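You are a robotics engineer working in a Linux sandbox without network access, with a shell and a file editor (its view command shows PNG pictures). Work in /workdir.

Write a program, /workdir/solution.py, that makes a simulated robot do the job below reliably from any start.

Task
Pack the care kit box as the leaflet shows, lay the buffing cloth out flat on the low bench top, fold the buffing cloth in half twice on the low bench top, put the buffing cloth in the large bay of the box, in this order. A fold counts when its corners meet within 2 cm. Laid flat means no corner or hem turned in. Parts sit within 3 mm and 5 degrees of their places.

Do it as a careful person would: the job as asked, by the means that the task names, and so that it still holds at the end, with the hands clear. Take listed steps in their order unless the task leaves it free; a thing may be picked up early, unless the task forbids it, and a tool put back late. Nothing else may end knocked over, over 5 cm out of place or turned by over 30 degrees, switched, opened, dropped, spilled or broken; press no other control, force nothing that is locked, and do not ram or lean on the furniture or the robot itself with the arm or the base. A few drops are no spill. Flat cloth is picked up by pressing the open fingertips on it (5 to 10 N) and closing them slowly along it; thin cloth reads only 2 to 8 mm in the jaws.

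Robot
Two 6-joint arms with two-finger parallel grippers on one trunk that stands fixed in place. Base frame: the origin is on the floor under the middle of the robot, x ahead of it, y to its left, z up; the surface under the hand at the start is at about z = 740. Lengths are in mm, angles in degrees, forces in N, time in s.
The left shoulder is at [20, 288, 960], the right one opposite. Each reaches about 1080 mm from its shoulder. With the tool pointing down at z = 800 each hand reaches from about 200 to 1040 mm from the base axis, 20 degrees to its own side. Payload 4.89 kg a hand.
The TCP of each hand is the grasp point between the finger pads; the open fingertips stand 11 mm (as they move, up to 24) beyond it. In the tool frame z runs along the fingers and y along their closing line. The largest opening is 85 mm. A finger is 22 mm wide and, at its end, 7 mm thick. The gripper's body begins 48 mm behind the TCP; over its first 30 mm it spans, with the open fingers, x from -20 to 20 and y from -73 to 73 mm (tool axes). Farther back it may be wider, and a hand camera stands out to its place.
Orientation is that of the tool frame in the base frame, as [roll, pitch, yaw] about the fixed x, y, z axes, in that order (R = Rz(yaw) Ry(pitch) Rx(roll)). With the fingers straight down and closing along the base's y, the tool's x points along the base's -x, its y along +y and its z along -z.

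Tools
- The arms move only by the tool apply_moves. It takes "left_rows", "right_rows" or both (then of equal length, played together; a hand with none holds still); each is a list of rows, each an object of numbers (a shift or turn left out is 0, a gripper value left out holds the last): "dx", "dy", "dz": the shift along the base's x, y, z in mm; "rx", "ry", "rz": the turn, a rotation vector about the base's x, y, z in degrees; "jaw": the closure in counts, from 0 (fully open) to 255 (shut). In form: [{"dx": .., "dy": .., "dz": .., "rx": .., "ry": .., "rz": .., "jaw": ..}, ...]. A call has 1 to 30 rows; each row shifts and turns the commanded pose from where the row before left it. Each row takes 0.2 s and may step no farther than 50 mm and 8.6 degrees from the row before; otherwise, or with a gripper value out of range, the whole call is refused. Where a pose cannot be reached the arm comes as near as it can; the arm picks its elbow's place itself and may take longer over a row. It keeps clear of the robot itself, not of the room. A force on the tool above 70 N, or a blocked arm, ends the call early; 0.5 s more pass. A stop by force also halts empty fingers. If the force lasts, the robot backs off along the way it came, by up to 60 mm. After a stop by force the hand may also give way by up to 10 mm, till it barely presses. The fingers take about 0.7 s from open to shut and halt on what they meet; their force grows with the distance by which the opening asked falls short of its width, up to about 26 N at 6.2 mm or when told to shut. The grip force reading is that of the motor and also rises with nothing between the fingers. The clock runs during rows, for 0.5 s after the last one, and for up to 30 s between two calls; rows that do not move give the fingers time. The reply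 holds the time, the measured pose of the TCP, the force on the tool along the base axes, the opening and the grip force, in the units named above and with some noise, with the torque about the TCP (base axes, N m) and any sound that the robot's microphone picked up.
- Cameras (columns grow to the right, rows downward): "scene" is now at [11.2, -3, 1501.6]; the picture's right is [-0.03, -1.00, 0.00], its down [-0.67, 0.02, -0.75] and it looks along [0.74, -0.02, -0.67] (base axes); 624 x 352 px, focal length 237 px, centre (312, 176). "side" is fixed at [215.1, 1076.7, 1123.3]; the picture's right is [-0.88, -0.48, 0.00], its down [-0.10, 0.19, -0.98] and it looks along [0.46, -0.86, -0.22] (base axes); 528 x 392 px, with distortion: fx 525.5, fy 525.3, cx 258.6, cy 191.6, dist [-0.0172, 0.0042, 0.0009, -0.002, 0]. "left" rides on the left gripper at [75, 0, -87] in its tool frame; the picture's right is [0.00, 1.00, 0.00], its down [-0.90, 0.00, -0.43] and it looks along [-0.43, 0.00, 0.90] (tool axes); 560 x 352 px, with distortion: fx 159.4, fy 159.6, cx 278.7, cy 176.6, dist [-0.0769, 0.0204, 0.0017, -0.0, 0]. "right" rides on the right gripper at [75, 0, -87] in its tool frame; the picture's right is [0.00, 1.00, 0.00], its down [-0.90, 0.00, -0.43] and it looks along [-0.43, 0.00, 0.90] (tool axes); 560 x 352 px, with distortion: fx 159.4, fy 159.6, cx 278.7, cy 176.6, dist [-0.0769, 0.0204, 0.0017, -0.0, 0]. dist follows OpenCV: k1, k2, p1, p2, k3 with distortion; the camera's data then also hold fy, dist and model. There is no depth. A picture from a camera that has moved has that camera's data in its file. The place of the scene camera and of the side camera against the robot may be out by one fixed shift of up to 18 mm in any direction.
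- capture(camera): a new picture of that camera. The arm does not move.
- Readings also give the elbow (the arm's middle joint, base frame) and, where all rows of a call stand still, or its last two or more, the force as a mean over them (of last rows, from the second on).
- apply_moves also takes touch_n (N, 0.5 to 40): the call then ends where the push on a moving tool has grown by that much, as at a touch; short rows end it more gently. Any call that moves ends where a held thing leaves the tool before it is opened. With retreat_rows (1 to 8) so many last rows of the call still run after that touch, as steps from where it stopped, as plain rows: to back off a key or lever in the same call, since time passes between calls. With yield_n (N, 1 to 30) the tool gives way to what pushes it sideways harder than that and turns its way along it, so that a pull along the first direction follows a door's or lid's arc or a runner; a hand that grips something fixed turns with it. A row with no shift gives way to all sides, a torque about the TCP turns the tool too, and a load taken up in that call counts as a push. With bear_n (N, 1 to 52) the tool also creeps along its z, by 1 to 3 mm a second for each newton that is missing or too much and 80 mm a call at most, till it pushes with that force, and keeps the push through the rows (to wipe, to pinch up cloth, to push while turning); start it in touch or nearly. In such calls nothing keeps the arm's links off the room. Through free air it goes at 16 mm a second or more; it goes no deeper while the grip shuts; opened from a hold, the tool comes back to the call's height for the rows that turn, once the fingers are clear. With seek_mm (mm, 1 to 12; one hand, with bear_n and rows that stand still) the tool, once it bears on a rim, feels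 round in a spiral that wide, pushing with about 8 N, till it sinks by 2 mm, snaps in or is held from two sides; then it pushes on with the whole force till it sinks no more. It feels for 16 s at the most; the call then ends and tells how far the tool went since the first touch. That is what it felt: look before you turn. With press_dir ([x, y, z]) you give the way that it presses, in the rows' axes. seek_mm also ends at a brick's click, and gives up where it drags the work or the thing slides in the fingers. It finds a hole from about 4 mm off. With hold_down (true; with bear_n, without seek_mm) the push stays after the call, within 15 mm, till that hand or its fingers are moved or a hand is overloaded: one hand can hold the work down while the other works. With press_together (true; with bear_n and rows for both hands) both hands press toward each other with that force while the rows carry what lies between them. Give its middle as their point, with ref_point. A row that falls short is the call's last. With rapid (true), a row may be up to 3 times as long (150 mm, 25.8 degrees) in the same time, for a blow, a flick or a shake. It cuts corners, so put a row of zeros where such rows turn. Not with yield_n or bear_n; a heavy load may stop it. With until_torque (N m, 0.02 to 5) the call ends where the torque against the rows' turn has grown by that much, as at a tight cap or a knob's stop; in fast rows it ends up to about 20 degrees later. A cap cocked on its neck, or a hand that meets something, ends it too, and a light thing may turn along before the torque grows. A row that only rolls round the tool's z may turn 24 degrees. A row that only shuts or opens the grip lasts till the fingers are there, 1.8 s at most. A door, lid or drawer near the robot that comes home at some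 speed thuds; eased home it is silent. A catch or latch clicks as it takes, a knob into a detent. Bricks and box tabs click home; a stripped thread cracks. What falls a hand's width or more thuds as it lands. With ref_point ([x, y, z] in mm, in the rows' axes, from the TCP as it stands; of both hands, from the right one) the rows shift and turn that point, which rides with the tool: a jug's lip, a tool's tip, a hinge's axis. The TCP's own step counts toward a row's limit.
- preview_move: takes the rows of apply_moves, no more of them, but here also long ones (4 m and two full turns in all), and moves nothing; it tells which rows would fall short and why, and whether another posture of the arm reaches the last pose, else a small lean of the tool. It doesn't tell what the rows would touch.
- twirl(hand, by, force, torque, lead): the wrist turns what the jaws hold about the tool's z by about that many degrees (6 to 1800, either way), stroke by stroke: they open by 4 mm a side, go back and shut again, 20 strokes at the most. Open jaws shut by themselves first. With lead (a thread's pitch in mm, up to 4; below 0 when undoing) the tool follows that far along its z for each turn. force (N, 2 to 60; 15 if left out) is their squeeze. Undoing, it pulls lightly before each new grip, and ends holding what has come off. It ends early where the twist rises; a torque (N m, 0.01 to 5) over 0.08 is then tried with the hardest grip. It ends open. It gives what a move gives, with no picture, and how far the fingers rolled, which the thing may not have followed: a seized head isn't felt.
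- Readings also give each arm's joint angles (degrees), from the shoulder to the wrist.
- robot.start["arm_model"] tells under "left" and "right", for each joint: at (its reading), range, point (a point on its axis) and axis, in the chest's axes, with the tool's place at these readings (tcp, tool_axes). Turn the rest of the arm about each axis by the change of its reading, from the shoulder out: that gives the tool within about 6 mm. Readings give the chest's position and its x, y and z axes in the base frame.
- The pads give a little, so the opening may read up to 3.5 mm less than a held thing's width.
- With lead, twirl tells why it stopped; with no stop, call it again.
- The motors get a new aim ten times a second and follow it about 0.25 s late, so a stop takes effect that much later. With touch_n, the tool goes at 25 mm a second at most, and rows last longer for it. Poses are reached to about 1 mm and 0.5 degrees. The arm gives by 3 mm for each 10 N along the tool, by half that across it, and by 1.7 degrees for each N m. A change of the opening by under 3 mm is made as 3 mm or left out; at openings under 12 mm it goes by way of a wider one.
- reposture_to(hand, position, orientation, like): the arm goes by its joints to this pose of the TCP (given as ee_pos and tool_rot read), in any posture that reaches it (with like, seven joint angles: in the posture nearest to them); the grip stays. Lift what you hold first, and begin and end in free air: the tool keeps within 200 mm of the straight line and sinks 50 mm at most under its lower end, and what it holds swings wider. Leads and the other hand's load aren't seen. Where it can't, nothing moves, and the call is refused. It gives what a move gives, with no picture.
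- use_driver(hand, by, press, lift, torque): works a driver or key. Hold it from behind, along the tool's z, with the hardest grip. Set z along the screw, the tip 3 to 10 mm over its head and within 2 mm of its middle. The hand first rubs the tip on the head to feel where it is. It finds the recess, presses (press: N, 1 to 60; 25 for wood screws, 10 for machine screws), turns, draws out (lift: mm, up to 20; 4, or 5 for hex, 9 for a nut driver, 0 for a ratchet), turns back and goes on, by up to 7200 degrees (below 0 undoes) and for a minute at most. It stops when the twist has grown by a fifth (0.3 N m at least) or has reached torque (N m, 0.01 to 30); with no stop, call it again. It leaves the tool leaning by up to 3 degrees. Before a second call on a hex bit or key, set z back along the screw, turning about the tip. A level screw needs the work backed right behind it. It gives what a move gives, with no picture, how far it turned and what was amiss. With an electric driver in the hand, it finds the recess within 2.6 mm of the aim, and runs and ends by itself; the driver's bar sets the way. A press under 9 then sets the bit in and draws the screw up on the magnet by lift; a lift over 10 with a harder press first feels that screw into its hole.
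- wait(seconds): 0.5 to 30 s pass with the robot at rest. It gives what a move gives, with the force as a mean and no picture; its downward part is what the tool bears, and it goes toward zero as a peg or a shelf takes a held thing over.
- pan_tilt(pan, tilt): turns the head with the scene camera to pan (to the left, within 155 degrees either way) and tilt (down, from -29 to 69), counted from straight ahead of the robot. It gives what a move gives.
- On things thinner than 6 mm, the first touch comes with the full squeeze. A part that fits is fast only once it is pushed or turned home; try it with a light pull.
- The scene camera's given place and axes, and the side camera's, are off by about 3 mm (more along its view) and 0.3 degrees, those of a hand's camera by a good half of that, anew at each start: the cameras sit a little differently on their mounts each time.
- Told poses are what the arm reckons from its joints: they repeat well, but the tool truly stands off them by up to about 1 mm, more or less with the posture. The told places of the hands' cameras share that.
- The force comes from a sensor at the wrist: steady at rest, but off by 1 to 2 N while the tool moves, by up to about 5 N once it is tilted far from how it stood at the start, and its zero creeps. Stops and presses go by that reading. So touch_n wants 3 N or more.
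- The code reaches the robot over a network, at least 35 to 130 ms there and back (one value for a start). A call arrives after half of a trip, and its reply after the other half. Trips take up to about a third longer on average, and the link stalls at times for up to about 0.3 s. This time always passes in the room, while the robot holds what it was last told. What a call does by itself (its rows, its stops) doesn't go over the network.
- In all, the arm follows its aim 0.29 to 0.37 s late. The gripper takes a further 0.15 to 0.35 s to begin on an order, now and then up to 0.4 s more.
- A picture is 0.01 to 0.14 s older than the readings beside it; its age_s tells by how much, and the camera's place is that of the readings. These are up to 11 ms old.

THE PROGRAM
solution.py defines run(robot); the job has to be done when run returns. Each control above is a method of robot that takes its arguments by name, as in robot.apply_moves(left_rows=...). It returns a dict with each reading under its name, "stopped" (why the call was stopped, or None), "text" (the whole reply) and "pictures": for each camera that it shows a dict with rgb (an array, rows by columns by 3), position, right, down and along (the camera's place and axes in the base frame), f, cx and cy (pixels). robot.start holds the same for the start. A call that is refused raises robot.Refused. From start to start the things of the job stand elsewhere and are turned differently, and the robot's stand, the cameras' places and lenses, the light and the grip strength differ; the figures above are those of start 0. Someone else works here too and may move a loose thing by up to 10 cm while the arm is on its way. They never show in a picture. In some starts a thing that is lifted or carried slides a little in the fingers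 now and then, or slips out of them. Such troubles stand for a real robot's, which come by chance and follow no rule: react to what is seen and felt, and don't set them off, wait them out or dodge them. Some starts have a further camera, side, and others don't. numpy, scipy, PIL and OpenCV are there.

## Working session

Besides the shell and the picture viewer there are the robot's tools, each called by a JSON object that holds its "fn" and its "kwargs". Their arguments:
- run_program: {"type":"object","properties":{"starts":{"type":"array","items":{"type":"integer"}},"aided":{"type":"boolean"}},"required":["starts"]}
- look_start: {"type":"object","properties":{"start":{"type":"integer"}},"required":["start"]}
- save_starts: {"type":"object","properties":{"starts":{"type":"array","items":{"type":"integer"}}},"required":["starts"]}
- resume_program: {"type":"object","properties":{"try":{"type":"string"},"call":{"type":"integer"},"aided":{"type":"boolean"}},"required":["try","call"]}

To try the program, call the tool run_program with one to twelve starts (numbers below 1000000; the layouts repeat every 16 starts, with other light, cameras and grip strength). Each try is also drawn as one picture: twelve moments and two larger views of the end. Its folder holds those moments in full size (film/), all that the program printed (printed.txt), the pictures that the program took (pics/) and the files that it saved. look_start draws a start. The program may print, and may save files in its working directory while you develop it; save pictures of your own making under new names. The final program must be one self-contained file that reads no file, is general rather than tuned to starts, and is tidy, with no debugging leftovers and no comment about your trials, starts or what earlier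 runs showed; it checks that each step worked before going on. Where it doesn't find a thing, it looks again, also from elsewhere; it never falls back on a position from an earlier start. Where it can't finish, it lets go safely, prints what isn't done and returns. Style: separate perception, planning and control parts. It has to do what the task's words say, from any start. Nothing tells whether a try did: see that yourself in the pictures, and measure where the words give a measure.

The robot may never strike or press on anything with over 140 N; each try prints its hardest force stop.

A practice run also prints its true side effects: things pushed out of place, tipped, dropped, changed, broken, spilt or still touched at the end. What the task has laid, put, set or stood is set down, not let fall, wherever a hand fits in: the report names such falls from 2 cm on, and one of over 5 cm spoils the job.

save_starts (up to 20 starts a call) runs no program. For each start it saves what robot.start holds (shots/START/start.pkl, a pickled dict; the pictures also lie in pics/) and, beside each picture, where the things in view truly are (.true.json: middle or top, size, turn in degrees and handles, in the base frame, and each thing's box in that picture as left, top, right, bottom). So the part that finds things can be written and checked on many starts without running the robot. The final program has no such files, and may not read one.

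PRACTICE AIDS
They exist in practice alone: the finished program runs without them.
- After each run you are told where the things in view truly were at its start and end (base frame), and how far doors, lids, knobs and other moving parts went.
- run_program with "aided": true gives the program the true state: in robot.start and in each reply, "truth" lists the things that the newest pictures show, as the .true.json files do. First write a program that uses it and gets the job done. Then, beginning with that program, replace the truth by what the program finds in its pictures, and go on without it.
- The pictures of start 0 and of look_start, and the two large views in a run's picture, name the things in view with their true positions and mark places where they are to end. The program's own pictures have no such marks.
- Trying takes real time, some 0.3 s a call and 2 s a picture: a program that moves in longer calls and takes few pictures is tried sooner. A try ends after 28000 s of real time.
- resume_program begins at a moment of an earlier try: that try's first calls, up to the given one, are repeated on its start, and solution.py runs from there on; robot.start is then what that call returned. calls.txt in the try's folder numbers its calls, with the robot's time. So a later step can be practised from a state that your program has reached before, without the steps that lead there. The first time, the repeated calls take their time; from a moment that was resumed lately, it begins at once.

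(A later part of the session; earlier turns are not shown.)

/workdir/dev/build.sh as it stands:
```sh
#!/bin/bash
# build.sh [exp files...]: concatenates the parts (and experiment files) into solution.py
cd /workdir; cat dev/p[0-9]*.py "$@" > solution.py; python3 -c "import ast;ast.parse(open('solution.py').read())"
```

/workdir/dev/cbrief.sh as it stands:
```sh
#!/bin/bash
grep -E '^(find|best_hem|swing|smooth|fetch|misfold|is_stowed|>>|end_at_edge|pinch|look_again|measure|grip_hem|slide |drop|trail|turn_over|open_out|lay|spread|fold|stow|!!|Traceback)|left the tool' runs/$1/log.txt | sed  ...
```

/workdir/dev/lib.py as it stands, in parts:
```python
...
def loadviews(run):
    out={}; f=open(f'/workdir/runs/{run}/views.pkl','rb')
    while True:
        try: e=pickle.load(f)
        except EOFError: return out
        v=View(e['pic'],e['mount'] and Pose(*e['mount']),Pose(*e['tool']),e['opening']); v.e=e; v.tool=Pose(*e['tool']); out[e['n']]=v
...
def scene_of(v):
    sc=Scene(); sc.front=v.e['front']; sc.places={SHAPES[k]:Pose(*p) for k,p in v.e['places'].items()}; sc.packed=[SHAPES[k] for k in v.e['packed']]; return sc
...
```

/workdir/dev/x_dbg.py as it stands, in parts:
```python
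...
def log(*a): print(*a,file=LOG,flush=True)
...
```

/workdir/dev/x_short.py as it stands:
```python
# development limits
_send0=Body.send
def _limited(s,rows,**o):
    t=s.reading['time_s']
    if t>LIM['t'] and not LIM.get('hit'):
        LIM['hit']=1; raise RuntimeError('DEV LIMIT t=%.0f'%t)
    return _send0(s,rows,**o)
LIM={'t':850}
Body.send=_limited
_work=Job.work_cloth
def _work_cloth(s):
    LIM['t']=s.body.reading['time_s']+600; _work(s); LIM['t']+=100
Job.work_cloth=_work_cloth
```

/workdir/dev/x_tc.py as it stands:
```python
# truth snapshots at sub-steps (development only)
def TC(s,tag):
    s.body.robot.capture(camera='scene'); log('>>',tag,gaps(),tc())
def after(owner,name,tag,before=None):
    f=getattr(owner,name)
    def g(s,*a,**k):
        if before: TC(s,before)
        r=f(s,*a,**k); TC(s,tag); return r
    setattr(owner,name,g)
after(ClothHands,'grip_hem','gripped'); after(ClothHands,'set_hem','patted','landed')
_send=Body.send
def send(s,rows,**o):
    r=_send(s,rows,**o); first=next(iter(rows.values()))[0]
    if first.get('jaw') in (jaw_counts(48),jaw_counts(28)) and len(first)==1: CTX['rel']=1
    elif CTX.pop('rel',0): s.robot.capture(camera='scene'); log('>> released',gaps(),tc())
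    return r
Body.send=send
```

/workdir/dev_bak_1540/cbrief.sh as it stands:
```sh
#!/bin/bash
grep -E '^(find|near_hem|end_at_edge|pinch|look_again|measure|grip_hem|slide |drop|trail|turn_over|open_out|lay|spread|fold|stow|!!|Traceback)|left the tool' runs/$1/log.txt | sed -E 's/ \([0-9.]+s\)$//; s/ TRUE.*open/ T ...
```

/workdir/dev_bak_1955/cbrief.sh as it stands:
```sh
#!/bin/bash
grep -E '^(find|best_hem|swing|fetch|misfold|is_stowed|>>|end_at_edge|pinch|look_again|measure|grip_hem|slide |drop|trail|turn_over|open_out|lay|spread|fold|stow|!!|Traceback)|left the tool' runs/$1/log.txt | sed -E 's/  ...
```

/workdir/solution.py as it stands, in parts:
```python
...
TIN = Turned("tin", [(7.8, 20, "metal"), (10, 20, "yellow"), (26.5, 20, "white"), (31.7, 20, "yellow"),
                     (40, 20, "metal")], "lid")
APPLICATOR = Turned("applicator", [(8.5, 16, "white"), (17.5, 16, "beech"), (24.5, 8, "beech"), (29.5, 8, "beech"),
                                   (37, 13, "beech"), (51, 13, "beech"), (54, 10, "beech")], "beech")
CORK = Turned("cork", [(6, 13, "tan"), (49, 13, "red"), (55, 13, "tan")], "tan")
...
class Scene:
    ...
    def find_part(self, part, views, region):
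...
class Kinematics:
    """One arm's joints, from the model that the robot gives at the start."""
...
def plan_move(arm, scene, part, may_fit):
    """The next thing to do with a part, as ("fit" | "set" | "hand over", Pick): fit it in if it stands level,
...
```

```bash
cd /workdir; cat > /tmp/a.py <<'EOF'
exec(open('/workdir/dev/lib.py').read())
V=loadviews('046_start14'); vs=[V[n] for n in [177,179,181,183,185]]; sc=scene_of(vs[-1])
for p in (TIN,APPLICATOR,CORK): print(sc.find_part(p,vs,((sc.front,-800),(sc.front+440,-230))))
st=pickle.load(open('/workdir/shots/14/start.pkl','rb')); arm=Kinematics(st,'right')
k,pick=plan_move(arm,sc,TIN,True); print(k,pick.tool.p.round(),pick.tool.R.round(2),pick.opening,pick.goal.p)
EOF
python3 /tmp/a.py; dev/build.sh dev/x_short.py dev/x_dbg.py dev/x_clog.py dev/x_tc.py; python3 -c "compile(open('solution.py').read(),'s','exec')"
```

```text
True
True
True
set [ 626. -527.  791.] [[-0.95  0.05  0.31]
 [ 0.05  1.   -0.02]
 [-0.31  0.   -0.95]] 60.0 [ 690.25 -110.    760.  ]
```

{"fn": "run_program", "kwargs": {"starts": [14,15,17,23], "aided": true}}

```text
start 14: the program ran to its end; ended at 968 s after 494 calls; force stops 0; side effects: none; picture: runs/047_start14/film.png
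truly, at the start (base frame, mm): care kit box middle [781.0, 264.0, 756.0], turned 41.0 degrees; box divider middle [961.0, -585.0, 762.0], turned -177.0 degrees; well rack middle [727.0, -445.0, 767.0], turned -83.0 degrees; board oil bottle middle [904.0, -379.0, 794.0], turned 89.0 degrees; beeswax tin middle [636.0, -527.0, 765.0], turned -12.0 degrees; wax applicator middle [912.0, -449.0, 776.0], turned 28.0 degrees; sanding cork middle [803.0, -455.0, 776.0], turned 176.0 degrees; buffing cloth middle [845.0, -153.0, 758.0], its own corners [[744.0, -181.0, 741.0], [843.0, -177.0, 741.0], [950.0, -52.0, 745.0], [819.0, -217.0, 741.0]], 24% lying open; low bench top top [1010.0, -150.0, 740.0], turned -90.0 degrees; large bay of the box top [801.0, 241.0, 746.0], turned 41.0 degrees
truly, at the end (base frame, mm): care kit box middle [768.0, 305.0, 756.0], turned 90.0 degrees; box divider middle [699.0, 305.0, 759.0], turned -90.0 degrees; well rack middle [669.0, 304.0, 764.0], turned 90.0 degrees; board oil bottle middle [669.0, 236.0, 813.0], turned 178.0 degrees; beeswax tin middle [669.0, 286.0, 788.0], turned -104.0 degrees; wax applicator middle [669.0, 334.0, 795.0], turned -63.0 degrees; sanding cork middle [669.0, 376.0, 795.0], turned 86.0 degrees; buffing cloth middle [796.0, 310.0, 749.0], its own corners [[732.0, 372.0, 755.0], [732.0, 372.0, 752.0], [728.0, 375.0, 752.0], [739.0, 372.0, 746.0]], 27% lying open; low bench top top [1010.0, -150.0, 740.0], turned -90.0 degrees; large bay of the box top [799.0, 305.0, 746.0], turned 90.0 degrees; care kit job board middle [805.0, -485.0, 750.0], turned -90.0 degrees
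truly, parts that move: cnc router emergency stop slides from 0 (shut) to 8 (open) mm: 0 at the start, 0 to 0 on the way, 0 at the end
The box is packed, and the folded cloth lies in its large bay.

start 15: the program ran to its end; ended at 882 s after 443 calls; force stops 0; side effects: none; picture: runs/047_start15/film.png
truly, at the start (base frame, mm): care kit box middle [902.0, 113.0, 756.0], turned -175.0 degrees; box divider middle [730.0, -461.0, 765.0], turned -90.0 degrees; well rack middle [800.0, -461.0, 767.0], turned -90.0 degrees; board oil bottle middle [994.0, -483.0, 794.0], turned -178.0 degrees; beeswax tin middle [872.0, -396.0, 769.0], turned -162.0 degrees; wax applicator middle [948.0, -375.0, 776.0], turned -30.0 degrees; sanding cork middle [910.0, -520.0, 776.0], turned 63.0 degrees; buffing cloth middle [916.0, -147.0, 758.0], its own corners [[793.0, -154.0, 741.0], [906.0, -176.0, 741.0], [1030.0, -59.0, 741.0], [893.0, -207.0, 741.0]], 28% lying open; low bench top top [1060.0, -150.0, 740.0], turned -90.0 degrees; large bay of the box top [899.0, 144.0, 746.0], turned -175.0 degrees
truly, at the end (base frame, mm): care kit box middle [821.0, 306.0, 756.0], turned 90.0 degrees; box divider middle [753.0, 306.0, 759.0], turned -90.0 degrees; well rack middle [722.0, 305.0, 764.0], turned 91.0 degrees; board oil bottle middle [724.0, 237.0, 813.0], turned 102.0 degrees; beeswax tin middle [723.0, 288.0, 788.0], turned 106.0 degrees; wax applicator middle [722.0, 336.0, 795.0], turned -120.0 degrees; sanding cork middle [721.0, 378.0, 795.0], turned -26.0 degrees; buffing cloth middle [844.0, 309.0, 751.0], its own corners [[775.0, 381.0, 748.0], [781.0, 380.0, 749.0], [781.0, 381.0, 751.0], [788.0, 374.0, 752.0]], 25% lying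 open; low bench top top [1060.0, -150.0, 740.0], turned -90.0 degrees; large bay of the box top [852.0, 306.0, 746.0], turned 90.0 degrees
The box is packed, and the folded cloth lies in its large bay.

start 17: the program ran to its end; ended at 1182 s after 610 calls; force stops 0; side effects: none; picture: runs/047_start17/film.png
truly, at the start (base frame, mm): care kit box middle [834.0, 56.0, 756.0], turned 132.0 degrees; box divider middle [647.0, -458.0, 762.0], turned -92.0 degrees; well rack middle [740.0, -544.0, 767.0], turned -92.0 degrees; board oil bottle middle [837.0, -602.0, 794.0], turned -126.0 degrees; beeswax tin middle [863.0, -399.0, 759.0], turned 3.0 degrees; wax applicator middle [909.0, -591.0, 776.0], turned -44.0 degrees; sanding cork middle [990.0, -432.0, 753.0], turned 94.0 degrees; buffing cloth middle [812.0, -236.0, 757.0], its own corners [[689.0, -256.0, 741.0], [796.0, -256.0, 741.0], [923.0, -152.0, 741.0], [819.0, -302.0, 741.0]], 22% lying open; low bench top top [1010.0, -200.0, 740.0], turned -90.0 degrees; large bay of the box top [857.0, 77.0, 746.0], turned 132.0 degrees; care kit job board middle [795.0, -546.0, 750.0], turned -92.0 degrees
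truly, at the end (base frame, mm): care kit box middle [772.0, 305.0, 756.0], turned 90.0 degrees; box divider middle [704.0, 305.0, 759.0], turned 90.0 degrees; well rack middle [673.0, 304.0, 764.0], turned 90.0 degrees; board oil bottle middle [674.0, 236.0, 813.0], turned 144.0 degrees; beeswax tin middle [672.0, 286.0, 788.0], turned 157.0 degrees; wax applicator middle [673.0, 334.0, 795.0], turned -134.0 degrees; sanding cork middle [673.0, 376.0, 795.0], turned -153.0 degrees; buffing cloth middle [681.0, -115.0, 754.0], its own corners [[637.0, -95.0, 741.0], [695.0, -115.0, 740.0], [683.0, -181.0, 741.0], [684.0, -149.0, 756.0]], 18% lying open; low bench top top [1010.0, -200.0, 740.0], turned -90.0 degrees; large bay of the box top [803.0, 305.0, 746.0], turned 90.0 degrees; care kit job board middle [795.0, -546.0, 750.0], turned -92.0 degrees
Stopped: DEV LIMIT t=1153. Not done: laying the cloth out flat and folding it, folding the cloth again, putting the cloth in the box.

start 23: the program ran to its end; ended at 1106 s after 554 calls; force stops 0; side effects: none; picture: runs/047_start23/film.png
truly, at the start (base frame, mm): care kit box middle [771.0, 127.0, 756.0], turned -8.0 degrees; box divider middle [647.0, -459.0, 762.0], turned 79.0 degrees; well rack middle [747.0, -521.0, 767.0], turned -80.0 degrees; board oil bottle middle [833.0, -581.0, 794.0], turned 79.0 degrees; beeswax tin middle [829.0, -450.0, 769.0], turned 158.0 degrees; wax applicator middle [916.0, -381.0, 754.0], turned 3.0 degrees; sanding cork middle [941.0, -538.0, 776.0], turned -114.0 degrees; buffing cloth middle [802.0, -215.0, 757.0], its own corners [[697.0, -238.0, 741.0], [794.0, -238.0, 741.0], [890.0, -140.0, 741.0], [781.0, -205.0, 776.0]],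 19% lying open; low bench top top [1010.0, -200.0, 740.0], turned -90.0 degrees; large bay of the box top [767.0, 97.0, 746.0], turned -8.0 degrees; care kit job board middle [790.0, -554.0, 750.0], turned -90.0 degrees
truly, at the end (base frame, mm): care kit box middle [771.0, 305.0, 756.0], turned 90.0 degrees; box divider middle [703.0, 305.0, 759.0], turned -90.0 degrees; well rack middle [671.0, 305.0, 764.0], turned 91.0 degrees; board oil bottle middle [672.0, 236.0, 813.0], turned -11.0 degrees; beeswax tin middle [671.0, 286.0, 788.0], turned 68.0 degrees; wax applicator middle [671.0, 335.0, 795.0], turned 6.0 degrees; sanding cork middle [670.0, 377.0, 795.0], turned 90.0 degrees; buffing cloth middle [706.0, -140.0, 756.0], its own corners [[673.0, -172.0, 742.0], [623.0, -124.0, 741.0], [656.0, -197.0, 760.0], [655.0, -157.0, 741.0]], 17% lying open; low bench top top [1010.0, -200.0, 740.0], turned -90.0 degrees; large bay of the box top [802.0, 306.0, 746.0], turned 90.0 degrees; care kit job board middle [790.0, -554.0, 750.0], turned -90.0 degrees
Stopped: DEV LIMIT t=1077. Not done: laying the cloth out flat and folding it, folding the cloth again, putting the cloth in the box.
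```

```bash
cd /workdir; cat > dev/sum.sh <<'EOF'
#!/bin/bash
# sum.sh NNN : very short digest of all the starts of a run
for d in runs/$1_*; do echo "== $d"; grep -E '^(!!|pack |pack_box|fit_in False|Traceback|get_ready|work_cloth|spread|misfold|is_stowed|smooth|turn_over|open_out|swing|fetch|find open)|left the tool' $d/log.txt | sed -E 's/ \([0-9.]+s\)$//; s/ TRUE.*open/ T/; s/^(find open [0-9.]+ uneven [0-9.]+).* T/\1 T/; s/^   \. ([0-9]+) ([0-9.]+).*left the tool.*/SLIP call \1 t=\2/; s/ DONE//; s/^pack //' | cut -c1-110 | tr '\n' ';'; echo; done
EOF
chmod +x dev/sum.sh; dev/sum.sh 047
```

```text
== runs/047_start14
get_ready t=67;divider t=173;rack t=225;bottle t=266;tin t=334;applicator t=382;cork t=426;pack_box t=432;find open 0.23 uneven 86.3 T 0.24;open_out t=546;find open 0.38 uneven 91.4 T 0.38;open_out t=634;find open 0.41 uneven 129.4 T 0.41;open_out t=708;find open 0.79 uneven 43.9 T 0.77;turn_over t=766;find open 1.00 uneven 6.7 T 0.97;spread FLAT t=776;misfold 1 6.4 GAPS [9 18 283 287 289 293] T 0.50;misfold 2 5.1 GAPS [4 4 5 8 9 10] T 0.26;misfold 2 8.6 GAPS [3 5 6 9 11 13] T 0.27;is_stowed True;work_cloth t=957;pack_box t=963;
== runs/047_start15
get_ready t=74;divider t=149;rack t=200;fit_in False;bottle t=347;tin t=389;applicator t=437;cork t=482;pack_box t=488;find open 0.29 uneven 80.8 T 0.28;open_out t=610;find open 0.60 uneven 85.7 T 0.59;turn_over t=672;find open 1.00 uneven 5.0 T 0.98;spread FLAT t=685;misfold 1 10.3 GAPS [3 6 285 286 288 289] T 0.50;misfold 2 3.8 GAPS [3 6 6 6 8 8] T 0.26;misfold 2 9.0 GAPS [2 6 7 10 10 15] T 0.25;is_stowed True;work_cloth t=870;pack_box t=876;
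== runs/047_start17
get_ready t=66;divider t=135;SLIP call 88 t=161.5;!! fit_in FAILED a hand was stopped on its way;rack t=252;bottle t=293;tin t=365;!! take FAILED the applicator is not in the fingers;applicator t=451;cork t=547;pack_box t=552;find open 0.20 uneven 111.2 T 0.22;open_out t=658;find open 0.91 uneven 13.5 T 0.89;turn_over t=714;find open 0.91 uneven 15.5 T 0.91;turn_over t=767;find open 0.92 uneven 15.9 T 0.90;open_out t=842;find open 0.46 uneven 140.4 T 0.47;turn_over t=900;find open 0.51 uneven 93.4 T 0.52;swing t=923;find open 0.50 uneven 93.5 T 0.52;turn_over t=974;find open 0.52 uneven 98.0 T 0.52;open_out t=1046;find open 0.33 uneven 98.1 T 0.34;!! pinch FAILED the cloth is not in the fingers;!! open_out FAILED the cloth is not in the fingers;find open 0.36 uneven 71.9 T 0.36;Traceback (most recent call last):;Traceback (most recent call last):;
== runs/047_start23
get_ready t=73;divider t=143;rack t=194;bottle t=235;tin t=275;applicator t=351;SLIP call 212 t=377.5;!! fit_in FAILED a hand was stopped on its way;cork t=470;pack_box t=476;find open 0.17 uneven 103.4 T 0.19;open_out t=594;find open 0.39 uneven 116.5 T 0.40;turn_over t=656;find open 0.48 uneven 70.1 T 0.48;swing t=677;find open 0.50 uneven 80.7 T 0.50;!! grip_hem FAILED the hem is not in the fingers;!! turn_over FAILED the hem is not in the fingers;find open 0.44 uneven 107.7 T 0.46;turn_over t=773;find open 0.66 uneven 53.9 T 0.64;turn_over t=830;find open 0.78 uneven 40.6 T 0.77;turn_over t=889;find open 0.81 uneven 31.5 T 0.79;turn_over t=946;find open 0.81 uneven 33.0 T 0.80;open_out t=1031;find open 0.54 uneven 91.3 T 0.54;Traceback (most recent call last):;Traceback (most recent call last):;
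```

```bash
cd /workdir; cat dev/cshow.py; for s in 17 23; do echo "== $s"; dev/cbrief.sh 047_start$s 175 | grep '^find\|^best_hem\|^pinch\|^grip_hem\|^turn_over\|^open_out\|^swing\|^!! [pg]'; done
```

```text
# cshow.py out cols run[:from[:to]] ... : top views of the cloth pictures taken from high up
exec(open('/workdir/dev/lib.py').read())
def show(v,reg,k=2.2,lab=''):
    O=Outline([v],reg); C=O.corners()
    G=bench_grid(reg,k,CLOTH_Z)[::-1,::-1]
    im=np.ascontiguousarray(v.sample(v.rgb,v.project(G))[...,::-1]).clip(0,255).astype('u1')
    px=lambda p:(int((G[0,0,1]-p[1])/k+.5),int((G[0,0,0]-p[0])/k+.5))
    for c in C:
        if c.flaw<3: cv2.putText(im,'%.1f'%c.flaw,px(c.p+25*c.out+20*Y-5*X),0,.35,(200,0,0),1)
    t=v.e['truth'].get('buffing cloth')
    if t:
        for i,c in enumerate(t['own_corners']): cv2.circle(im,px(c),2,(0,0,255),-1)
    cv2.putText(im,lab,(2,12),0,.4,(0,0,0),1); return im
if __name__=='__main__':
  ims=[]
  for a in sys.argv[3:]:
    r,*rg=a.split(':'); V=loadviews(r); lo=int(rg[0]) if rg else 0; hi=int(rg[1]) if len(rg)>1 else 9999; last=-9
    for n,v in V.items():
        if lo<=n<=hi and v.camera.p[2]>1020 and v.camera.p[1]<60 and v.e['places'].get('box',[[0,0]])[0][1]>250:
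            if n-last>3: f=v.e['front']; ims.append(show(v,((f-30,-370),(f+430,210)),lab='%s %d %s'%(r[9:],n,v.e['hand'][0])))
            last=n
  save(sys.argv[1],ims,int(sys.argv[2]))
== 17
find open 0.20 uneven 111.2 [923 -153] 74 f0.3 | [822 -302] -119 f1.1 | [686 -257] -170 f1.2 | [955 -220] -18 f1.2 T 0.22
best_hem None
pinch right [923 -153] 74 f0.3 yaw -106 lean 0 o2.0/22 T 0.23
pinch left [823 -49] 24 f0.3 yaw -21 lean 0 o2.0/22 T 0.33
open_out t=658
find open 0.91 uneven 13.5 [618 51] 140 f0.3 | [651 -217] -130 f0.4 | [913 62] 48 f0.8 | [920 -214] -53 f1.2 T 0.89
best_hem L [618 51] 140 f0.3 R [651 -217] -130 f0.4
grip_hem y45 o1.5/22 y-142 o2.4/22
turn_over t=714
find open 0.91 uneven 15.5 [927 71] 46 f0.2 | [928 -193] -50 f0.3 | [635 67] 136 f0.4 | [641 -192] -131 f0.6 T 0.91
best_hem L [635 67] 136 f0.4 R [641 -192] -131 f0.6
grip_hem y27 o1.5/21 y-136 o2.4/22
turn_over t=767
find open 0.92 uneven 15.9 [637 76] 135 f0.2 | [929 73] 46 f0.3 | [928 -185] -47 f0.3 | [635 -183] -137 f0.6 T 0.90
best_hem L [637 76] 135 f0.2 R [635 -183] -137 f0.6
pinch right [927 -186] -49 f9.0 yaw 131 lean 0 o2.0/22 T 0.85
pinch left [843 26] 6 f9.0 yaw -16 lean 0 o1.2/22 T 0.41
open_out t=842
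find open 0.46 uneven 140.4 [867 112] 104 f0.5 | [717 -92] -177 f0.5 | [906 92] 31 f1.5 T 0.47
best_hem L [867 112] 104 f0.5 R [717 -92] -177 f0.5
grip_hem y21 o2.4/22 y-127 o2.7/22
turn_over t=900
find open 0.51 uneven 93.4 [929 -189] -48 f0.5 | [934 74] 42 f0.7 T 0.52
best_hem L [647 -194] -179 f9.0 R [929 -189] -48 f0.5
swing t=923
find open 0.50 uneven 93.5 [937 -172] -45 f0.3 | [673 -168] -137 f0.4 T 0.52
best_hem L [663 108] 92 f9.0 R [673 -168] -137 f0.4
grip_hem y55 o2.4/21 y-176 o2.4/22
turn_over t=974
find open 0.52 uneven 98.0 [666 -194] -132 f0.3 | [930 -188] -45 f0.4 T 0.52
best_hem L [666 -194] -132 f0.3 R [930 -188] -45 f0.4
pinch right [665 -164] 152 f9.0 yaw -28 lean 0 o1.5/22 T 0.50
pinch left [795 -59] -23 f9.0 yaw -23 lean 0 o2.0/22 T 0.34
open_out t=1046
find open 0.33 uneven 98.1 [938 28] 38 f1.5 | [781 111] 111 f1.5 | [966 -233] -31 f2.7 T 0.34
best_hem None
pinch right [938 28] 38 f1.5 yaw -142 lean 10 o2.0/22 T 0.33
!! pinch FAILED the cloth is not in the fingers
find open 0.36 uneven 71.9 [813 -56] 20 f0.5 | [642 -96] 165 f1.0 | [834 -130] 21 f2.2 | [731 -319] -98 f2.7 T 0.36
best_hem L [642 -96] 165 f1.0 R [710 -284] -169 f3.1
grip_hem y28 o2.7/22 y-139 o4.1/21
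== 23
find open 0.17 uneven 103.4 [889 -143] 85 f0.4 | [700 -189] 127 f0.7 | [946 -209] -13 f1.2 | [681 -231] -151 f1.8 T 0.19
best_hem None
pinch right [889 -143] 85 f0.4 yaw -95 lean 0 o2.8/4 T 0.21
pinch left [692 -25] 136 f0.7 yaw -44 lean 0 o2.4/7 T 0.29
open_out t=594
find open 0.39 uneven 116.5 [874 -232] -92 f0.3 | [716 -22] 164 f0.3 | [883 60] 86 f1.5 | [935 -180] -14 f2.2 T 0.40
best_hem L [716 -22] 164 f0.3 R [874 -232] -92 f0.3
grip_hem y33 o2.1/32 y-135 o2.4/32
turn_over t=656
find open 0.48 uneven 70.1 [918 68] 57 f0.3 | [922 -190] -46 f0.3 | [843 -194] -125 f1.5 | [676 -41] -143 f2.4 T 0.48
best_hem L [918 68] 57 f0.3 R [676 -41] -143 f2.4
swing t=677
find open 0.50 uneven 80.7 [700 84] 106 f0.2 | [915 -58] 12 f0.4 | [624 -157] -141 f0.7 | [877 -142] -63 f2.1 T 0.50
best_hem L [700 84] 106 f0.2 R [626 -126] -109 f9.0
!! grip_hem FAILED the hem is not in the fingers
find open 0.44 uneven 107.7 [606 47] 131 f0.6 | [830 5] 42 f0.7 | [830 -96] -45 f1.8 | [591 -196] -133 f2.4 T 0.46
best_hem L [606 47] 131 f0.6 R [591 -196] -133 f2.4
grip_hem y53 o2.8/32 y-142 o2.4/31
turn_over t=773
find open 0.66 uneven 53.9 [663 52] 135 f0.2 | [909 53] 46 f0.3 | [669 -160] -135 f1.1 | [937 -193] -53 f2.4 T 0.64
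best_hem L [663 52] 135 f0.2 R [669 -160] -135 f1.1
grip_hem y3 o1.8/32 y-107 o2.1/31
turn_over t=830
find open 0.78 uneven 40.6 [929 42] 42 f0.4 | [629 -182] -133 f0.4 | [637 53] 132 f0.4 | [927 -169] -42 f0.6 T 0.77
best_hem L [637 53] 132 f0.4 R [629 -182] -133 f0.4
grip_hem y6 o1.8/32 y-116 o2.1/31
turn_over t=889
find open 0.81 uneven 31.5 [911 59] 52 f0.2 | [619 36] 139 f0.2 | [932 -172] -40 f0.5 | [629 -194] -137 f0.6 T 0.79
best_hem L [619 36] 139 f0.2 R [629 -194] -137 f0.6
grip_hem y4 o1.8/32 y-110 o2.1/32
turn_over t=946
find open 0.81 uneven 33.0 [932 53] 39 f0.3 | [612 -147] -144 f0.3 | [642 84] 127 f0.3 | [916 -172] -47 f0.8 T 0.80
best_hem L [642 84] 127 f0.3 R [612 -147] -144 f0.3
pinch right [912 -168] -48 f9.0 yaw 132 lean 0 o2.4/4 T 0.76
pinch left [839 -48] -16 f9.0 yaw -16 lean 0 o2.4/3 T 0.36
open_out t=1031
find open 0.54 uneven 91.3 [857 -279] -97 f0.5 | [922 77] 69 f0.6 | [719 -27] 162 f0.7 | [908 -245] -30 f2.1 T 0.54
best_hem L [719 -27] 162 f0.7 R [857 -279] -97 f0.5
grip_hem y68 o1.8/32 y-178 o2.1/32
```

```bash
cd /workdir; python3 dev/cshow.py o 5 047_start17 047_start23
```

```text
(no output)
```

View /tmp/o.png

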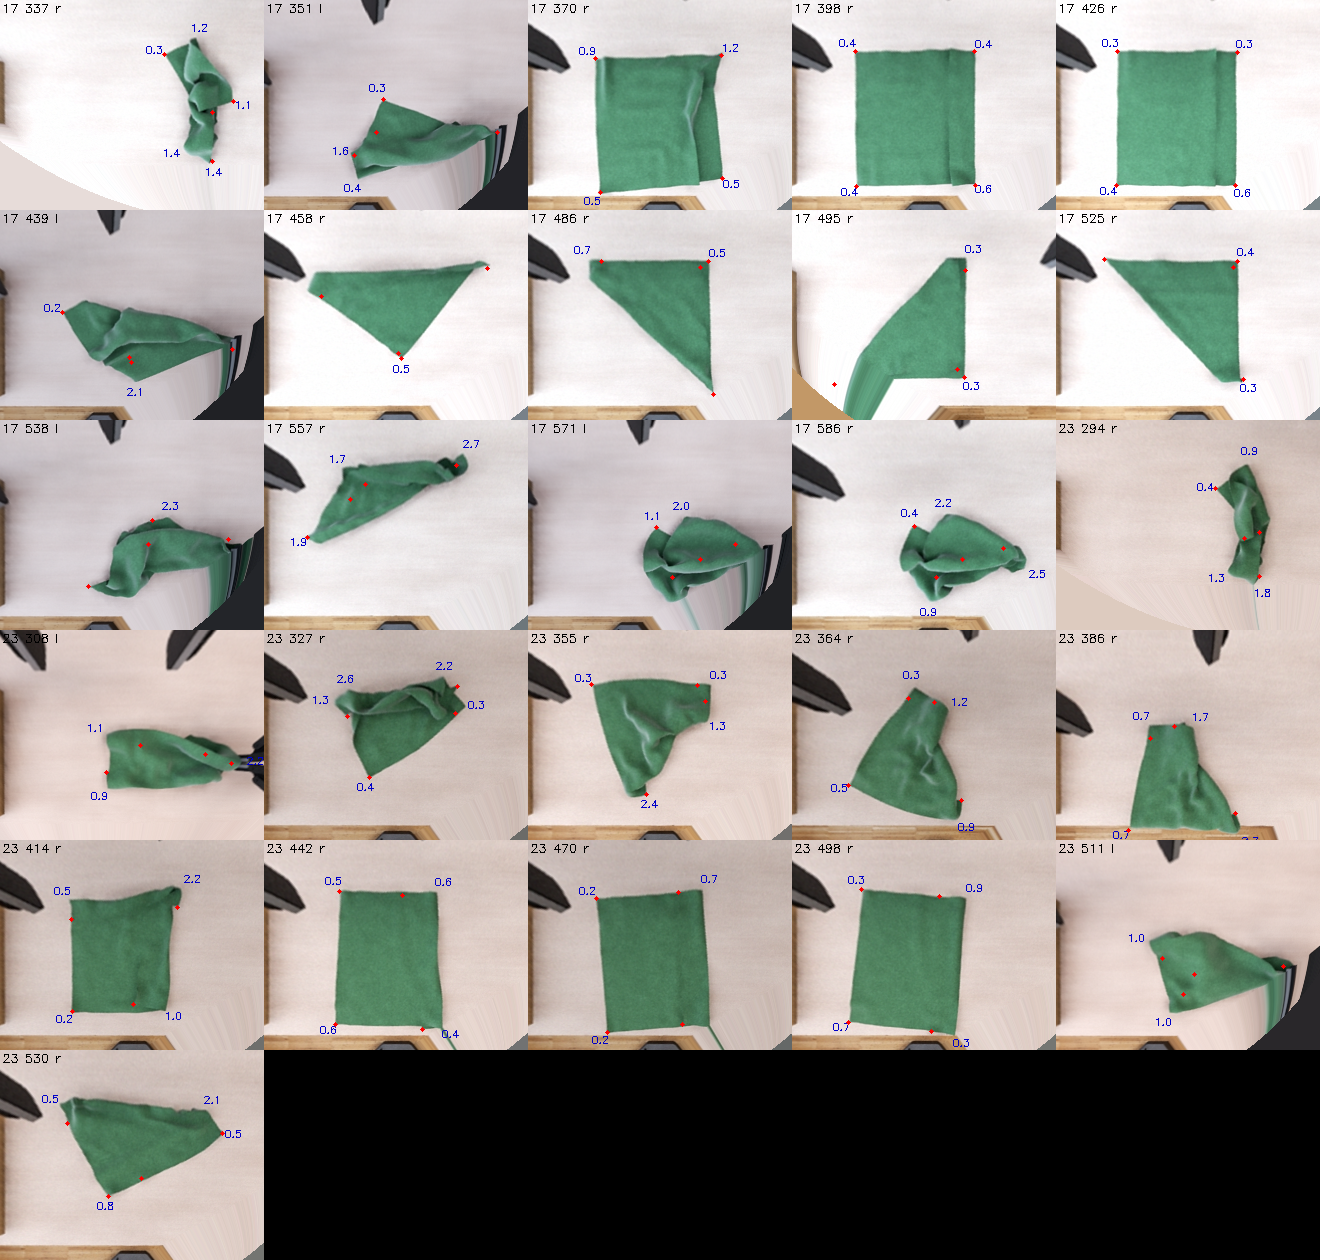

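```bash
cd /workdir; cat > /tmp/a.py <<'EOF'
import re,glob,numpy as np
for d in sorted(glob.glob('/workdir/runs/03[5-9]_*')+glob.glob('/workdir/runs/04*')):
    out=[]; hem=''; g=''
    try: L=open(d+'/log.txt').read().split('\n')
    except: continue
    for l in L:
        m=re.match(r'find open ([\d.]+) uneven ([\d.]+)',l)
        if m: out.append(m.group(1)+('/%s'%m.group(2) if float(m.group(1))>.93 else ''))
        m=re.match(r'best_hem L \[(\S+) (\S+)\] \S+ f(\S+) R \[(\S+) (\S+)\] \S+ f(\S+)',l)
        if m: a=list(map(float,m.groups())); hem='%.0f,f%.1f,%.1f'%(np.hypot(a[0]-a[3],a[1]-a[4]),a[2],a[5])
        m=re.match(r'grip_hem y\S+ o([\d.]+)/\S+ y\S+ o([\d.]+)',l)
        if m: g='o%s,%s'%m.groups()
        m=re.match(r'pinch (\w+) .* f([\d.]+) yaw',l)
        if m: out.append('p%s'%m.group(2))
        if l.startswith('open_out'): out.append('OPEN>')
        if l.startswith('turn_over'): out.append('TURN(%s %s)>'%(hem,g))
        if l.startswith('swing'): out.append('SW>')
        if l.startswith('smooth'): out.append('SM>')
        if l.startswith('spread'): out.append('FLAT')
        if re.match('!! (open_out|turn_over)',l): out.append('FAIL>')
    if len(out)>2: print(d.split('/')[-1],' '.join(out))
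EOF
cp /tmp/a.py dev/t_seq.py; python3 /tmp/a.py
```

```text
035_start0 0.26 p0.3 p9.0 OPEN> 0.63 p0.1 p0.7 OPEN> 0.48 p0.4 p9.0 OPEN> 0.91 TURN( )> 0.98/8.0 FLAT
035_start11 0.21 p0.7 p0.4 OPEN> 0.55 p0.3 p9.0 OPEN> 0.67 p1.0 p0.7 OPEN> 0.57 p0.2 p9.0 OPEN> 0.38 p0.6 p1.0 OPEN> 0.77
035_start15 0.27 p0.2 p9.0 OPEN> 0.67 p0.4 p9.0 OPEN> 0.55 p0.3 p9.0 OPEN> 0.66 p0.4 p1.3 OPEN> 0.55 p0.9 p9.0 OPEN> 0.91
035_start7 0.17 p0.4 p0.6 OPEN> 0.53 p0.5 p1.2 OPEN> 0.65 p0.1 p0.5 OPEN> 0.95/15.5 TURN( )> 1.01/3.7 FLAT
036_start1 0.22 p0.4 p0.5 p0.6 OPEN> 0.59 p0.2 p9.0 OPEN> 0.59 p0.4 p9.0 p0.9 OPEN> 0.76 FAIL> 0.77 FAIL>
036_start11 0.21 p0.7 p9.0 OPEN> 0.35 p0.3 p1.3 OPEN> 0.74 TURN( )> 0.98/5.3 FLAT
036_start15 0.28 p0.2 p9.0 p0.6 OPEN> 0.67 p0.4 p9.0 p0.2 OPEN> 0.79 TURN( )> 0.97/7.4 FLAT
036_start6 0.18 p0.3 p9.0 OPEN> 0.56 p0.5 p9.0 OPEN> 0.59 p0.2 p9.0 OPEN> 0.77 TURN( )> 1.00/3.6 FLAT
039_start1 0.22 p0.4 p9.0 OPEN> 0.75 TURN( )> 0.90 TURN( )> 0.91 TURN( )> 0.92 TURN( )> 0.92
039_start10 0.18 p1.1 p9.0 OPEN> 0.55 TURN( )> 1.00/4.7 FLAT
039_start15 0.27 p0.2 p9.0 OPEN> 0.52 p0.5 p9.0 OPEN> 0.40 p1.9 p9.0 OPEN> 0.28 p0.7 p0.7 OPEN> 0.44 p0.4 p0.9 OPEN> 0.43
039_start2 0.25 p0.2 p9.0 OPEN> 0.58 TURN( )> 0.89 TURN( )> 0.91 TURN( )> 0.92 TURN( )> 0.92
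042_start10 0.17 p1.1 p9.0 OPEN> 0.49 TURN(285,f0.7,0.6 o1.5,1.5)> 1.00/4.5 FLAT 0.29 p9.0 0.37 FAIL> 0.37 FAIL> 0.37 FAIL> 0.37 FAIL> 0.37 FAIL> 0.37 FAIL> 0.37 FAIL> 0.37 FAIL> 0.37 FAIL> 0.37 FAIL> 0.37 FAIL> 0.37 FAIL> 0.37 FAIL> 0.37 FAIL> 0.37 FAIL> 0.37 FAIL> 0.37 FAIL> 0.37 FAIL> 0.37 FAIL> 0.37 FAIL> 0.37 FAIL> 0.37 FAIL> 0.37 FAIL> 0.37 FAIL> 0.37 FAIL> 0.37 FAIL> 0.37 FAIL> 0.37 FAIL> 0.37 FAIL> 0.37 FAIL> 0.37 FAIL> 0.37 FAIL> 0.37 FAIL> 0.37 FAIL> 0.37 FAIL> 0.37 FAIL> 0.37 FAIL> 0.37 FAIL> 0.37 FAIL> 0.37 FAIL> 0.37 FAIL>
042_start6 0.18 p0.2 p9.0 OPEN> 0.53 TURN(272,f0.6,9.0 o1.5,2.4)> 0.86 TURN(290,f0.3,0.2 o1.5,1.5)> 1.00/6.9 FLAT 0.26 p0.2 p0.3 OPEN> 0.44 p9.0 p9.0 OPEN> 0.98/9.4 TURN(291,f0.3,0.4 o1.5,1.5)> 1.00/5.5 FLAT
044_start12 0.24 p1.0 p9.0 OPEN> 0.38 TURN(272,f3.7,0.6 o2.8,2.1)> 0.84 SW> 0.81 TURN(293,f0.3,0.3 o1.6,1.6)> 1.01/5.6 FLAT
044_start7 0.17 p0.5 FAIL> 0.31 p0.5 p9.0 OPEN> 0.92 TURN(292,f0.3,0.3 o1.9,1.9)> 1.00/15.9 TURN(276,f2.3,0.4 o1.5,1.5)> 1.01/13.4 TURN(293,f0.3,0.3 o1.9,1.9)> 1.01/13.2 FAIL> 0.99/14.5 TURN(272,f1.3,0.7 o1.9,1.5)> 1.01/7.3 FLAT
046_start11 0.21 p1.0 p0.7 OPEN> 0.56 TURN(280,f0.4,0.3 o1.6,1.6)> 1.00/3.2 FLAT
046_start8 0.17 p0.2 p9.0 OPEN> 0.54 TURN(251,f0.7,0.5 o1.9,2.4)> 0.55 p9.0 p0.5 OPEN> 0.83 TURN(294,f0.3,0.5 o1.7,1.7)> 1.02/4.3 FLAT
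047_start14 0.23 p0.7 p9.0 OPEN> 0.38 p9.0 p9.0 OPEN> 0.41 p9.0 p9.0 OPEN> 0.79 TURN(290,f0.2,0.5 o1.7,1.7)> 1.00/6.7 FLAT
047_start15 0.29 p0.3 p9.0 OPEN> 0.60 TURN(249,f0.3,0.4 o1.6,1.6)> 1.00/5.0 FLAT
047_start17 0.20 p0.3 p0.3 OPEN> 0.91 TURN(270,f0.3,0.4 o1.5,2.4)> 0.91 TURN(259,f0.4,0.6 o1.5,2.4)> 0.92 p9.0 p9.0 OPEN> 0.46 TURN(253,f0.5,0.5 o2.4,2.7)> 0.51 SW> 0.50 TURN(276,f9.0,0.4 o2.4,2.4)> 0.52 p9.0 p9.0 OPEN> 0.33 p1.5 FAIL> 0.36
047_start23 0.17 p0.4 p0.7 OPEN> 0.39 TURN(263,f0.3,0.3 o2.1,2.4)> 0.48 SW> 0.50 FAIL> 0.44 TURN(243,f0.6,2.4 o2.8,2.4)> 0.66 TURN(212,f0.2,1.1 o1.8,2.1)> 0.78 TURN(235,f0.4,0.4 o1.8,2.1)> 0.81 TURN(230,f0.2,0.6 o1.8,2.1)> 0.81 p9.0 p9.0 OPEN> 0.54
```

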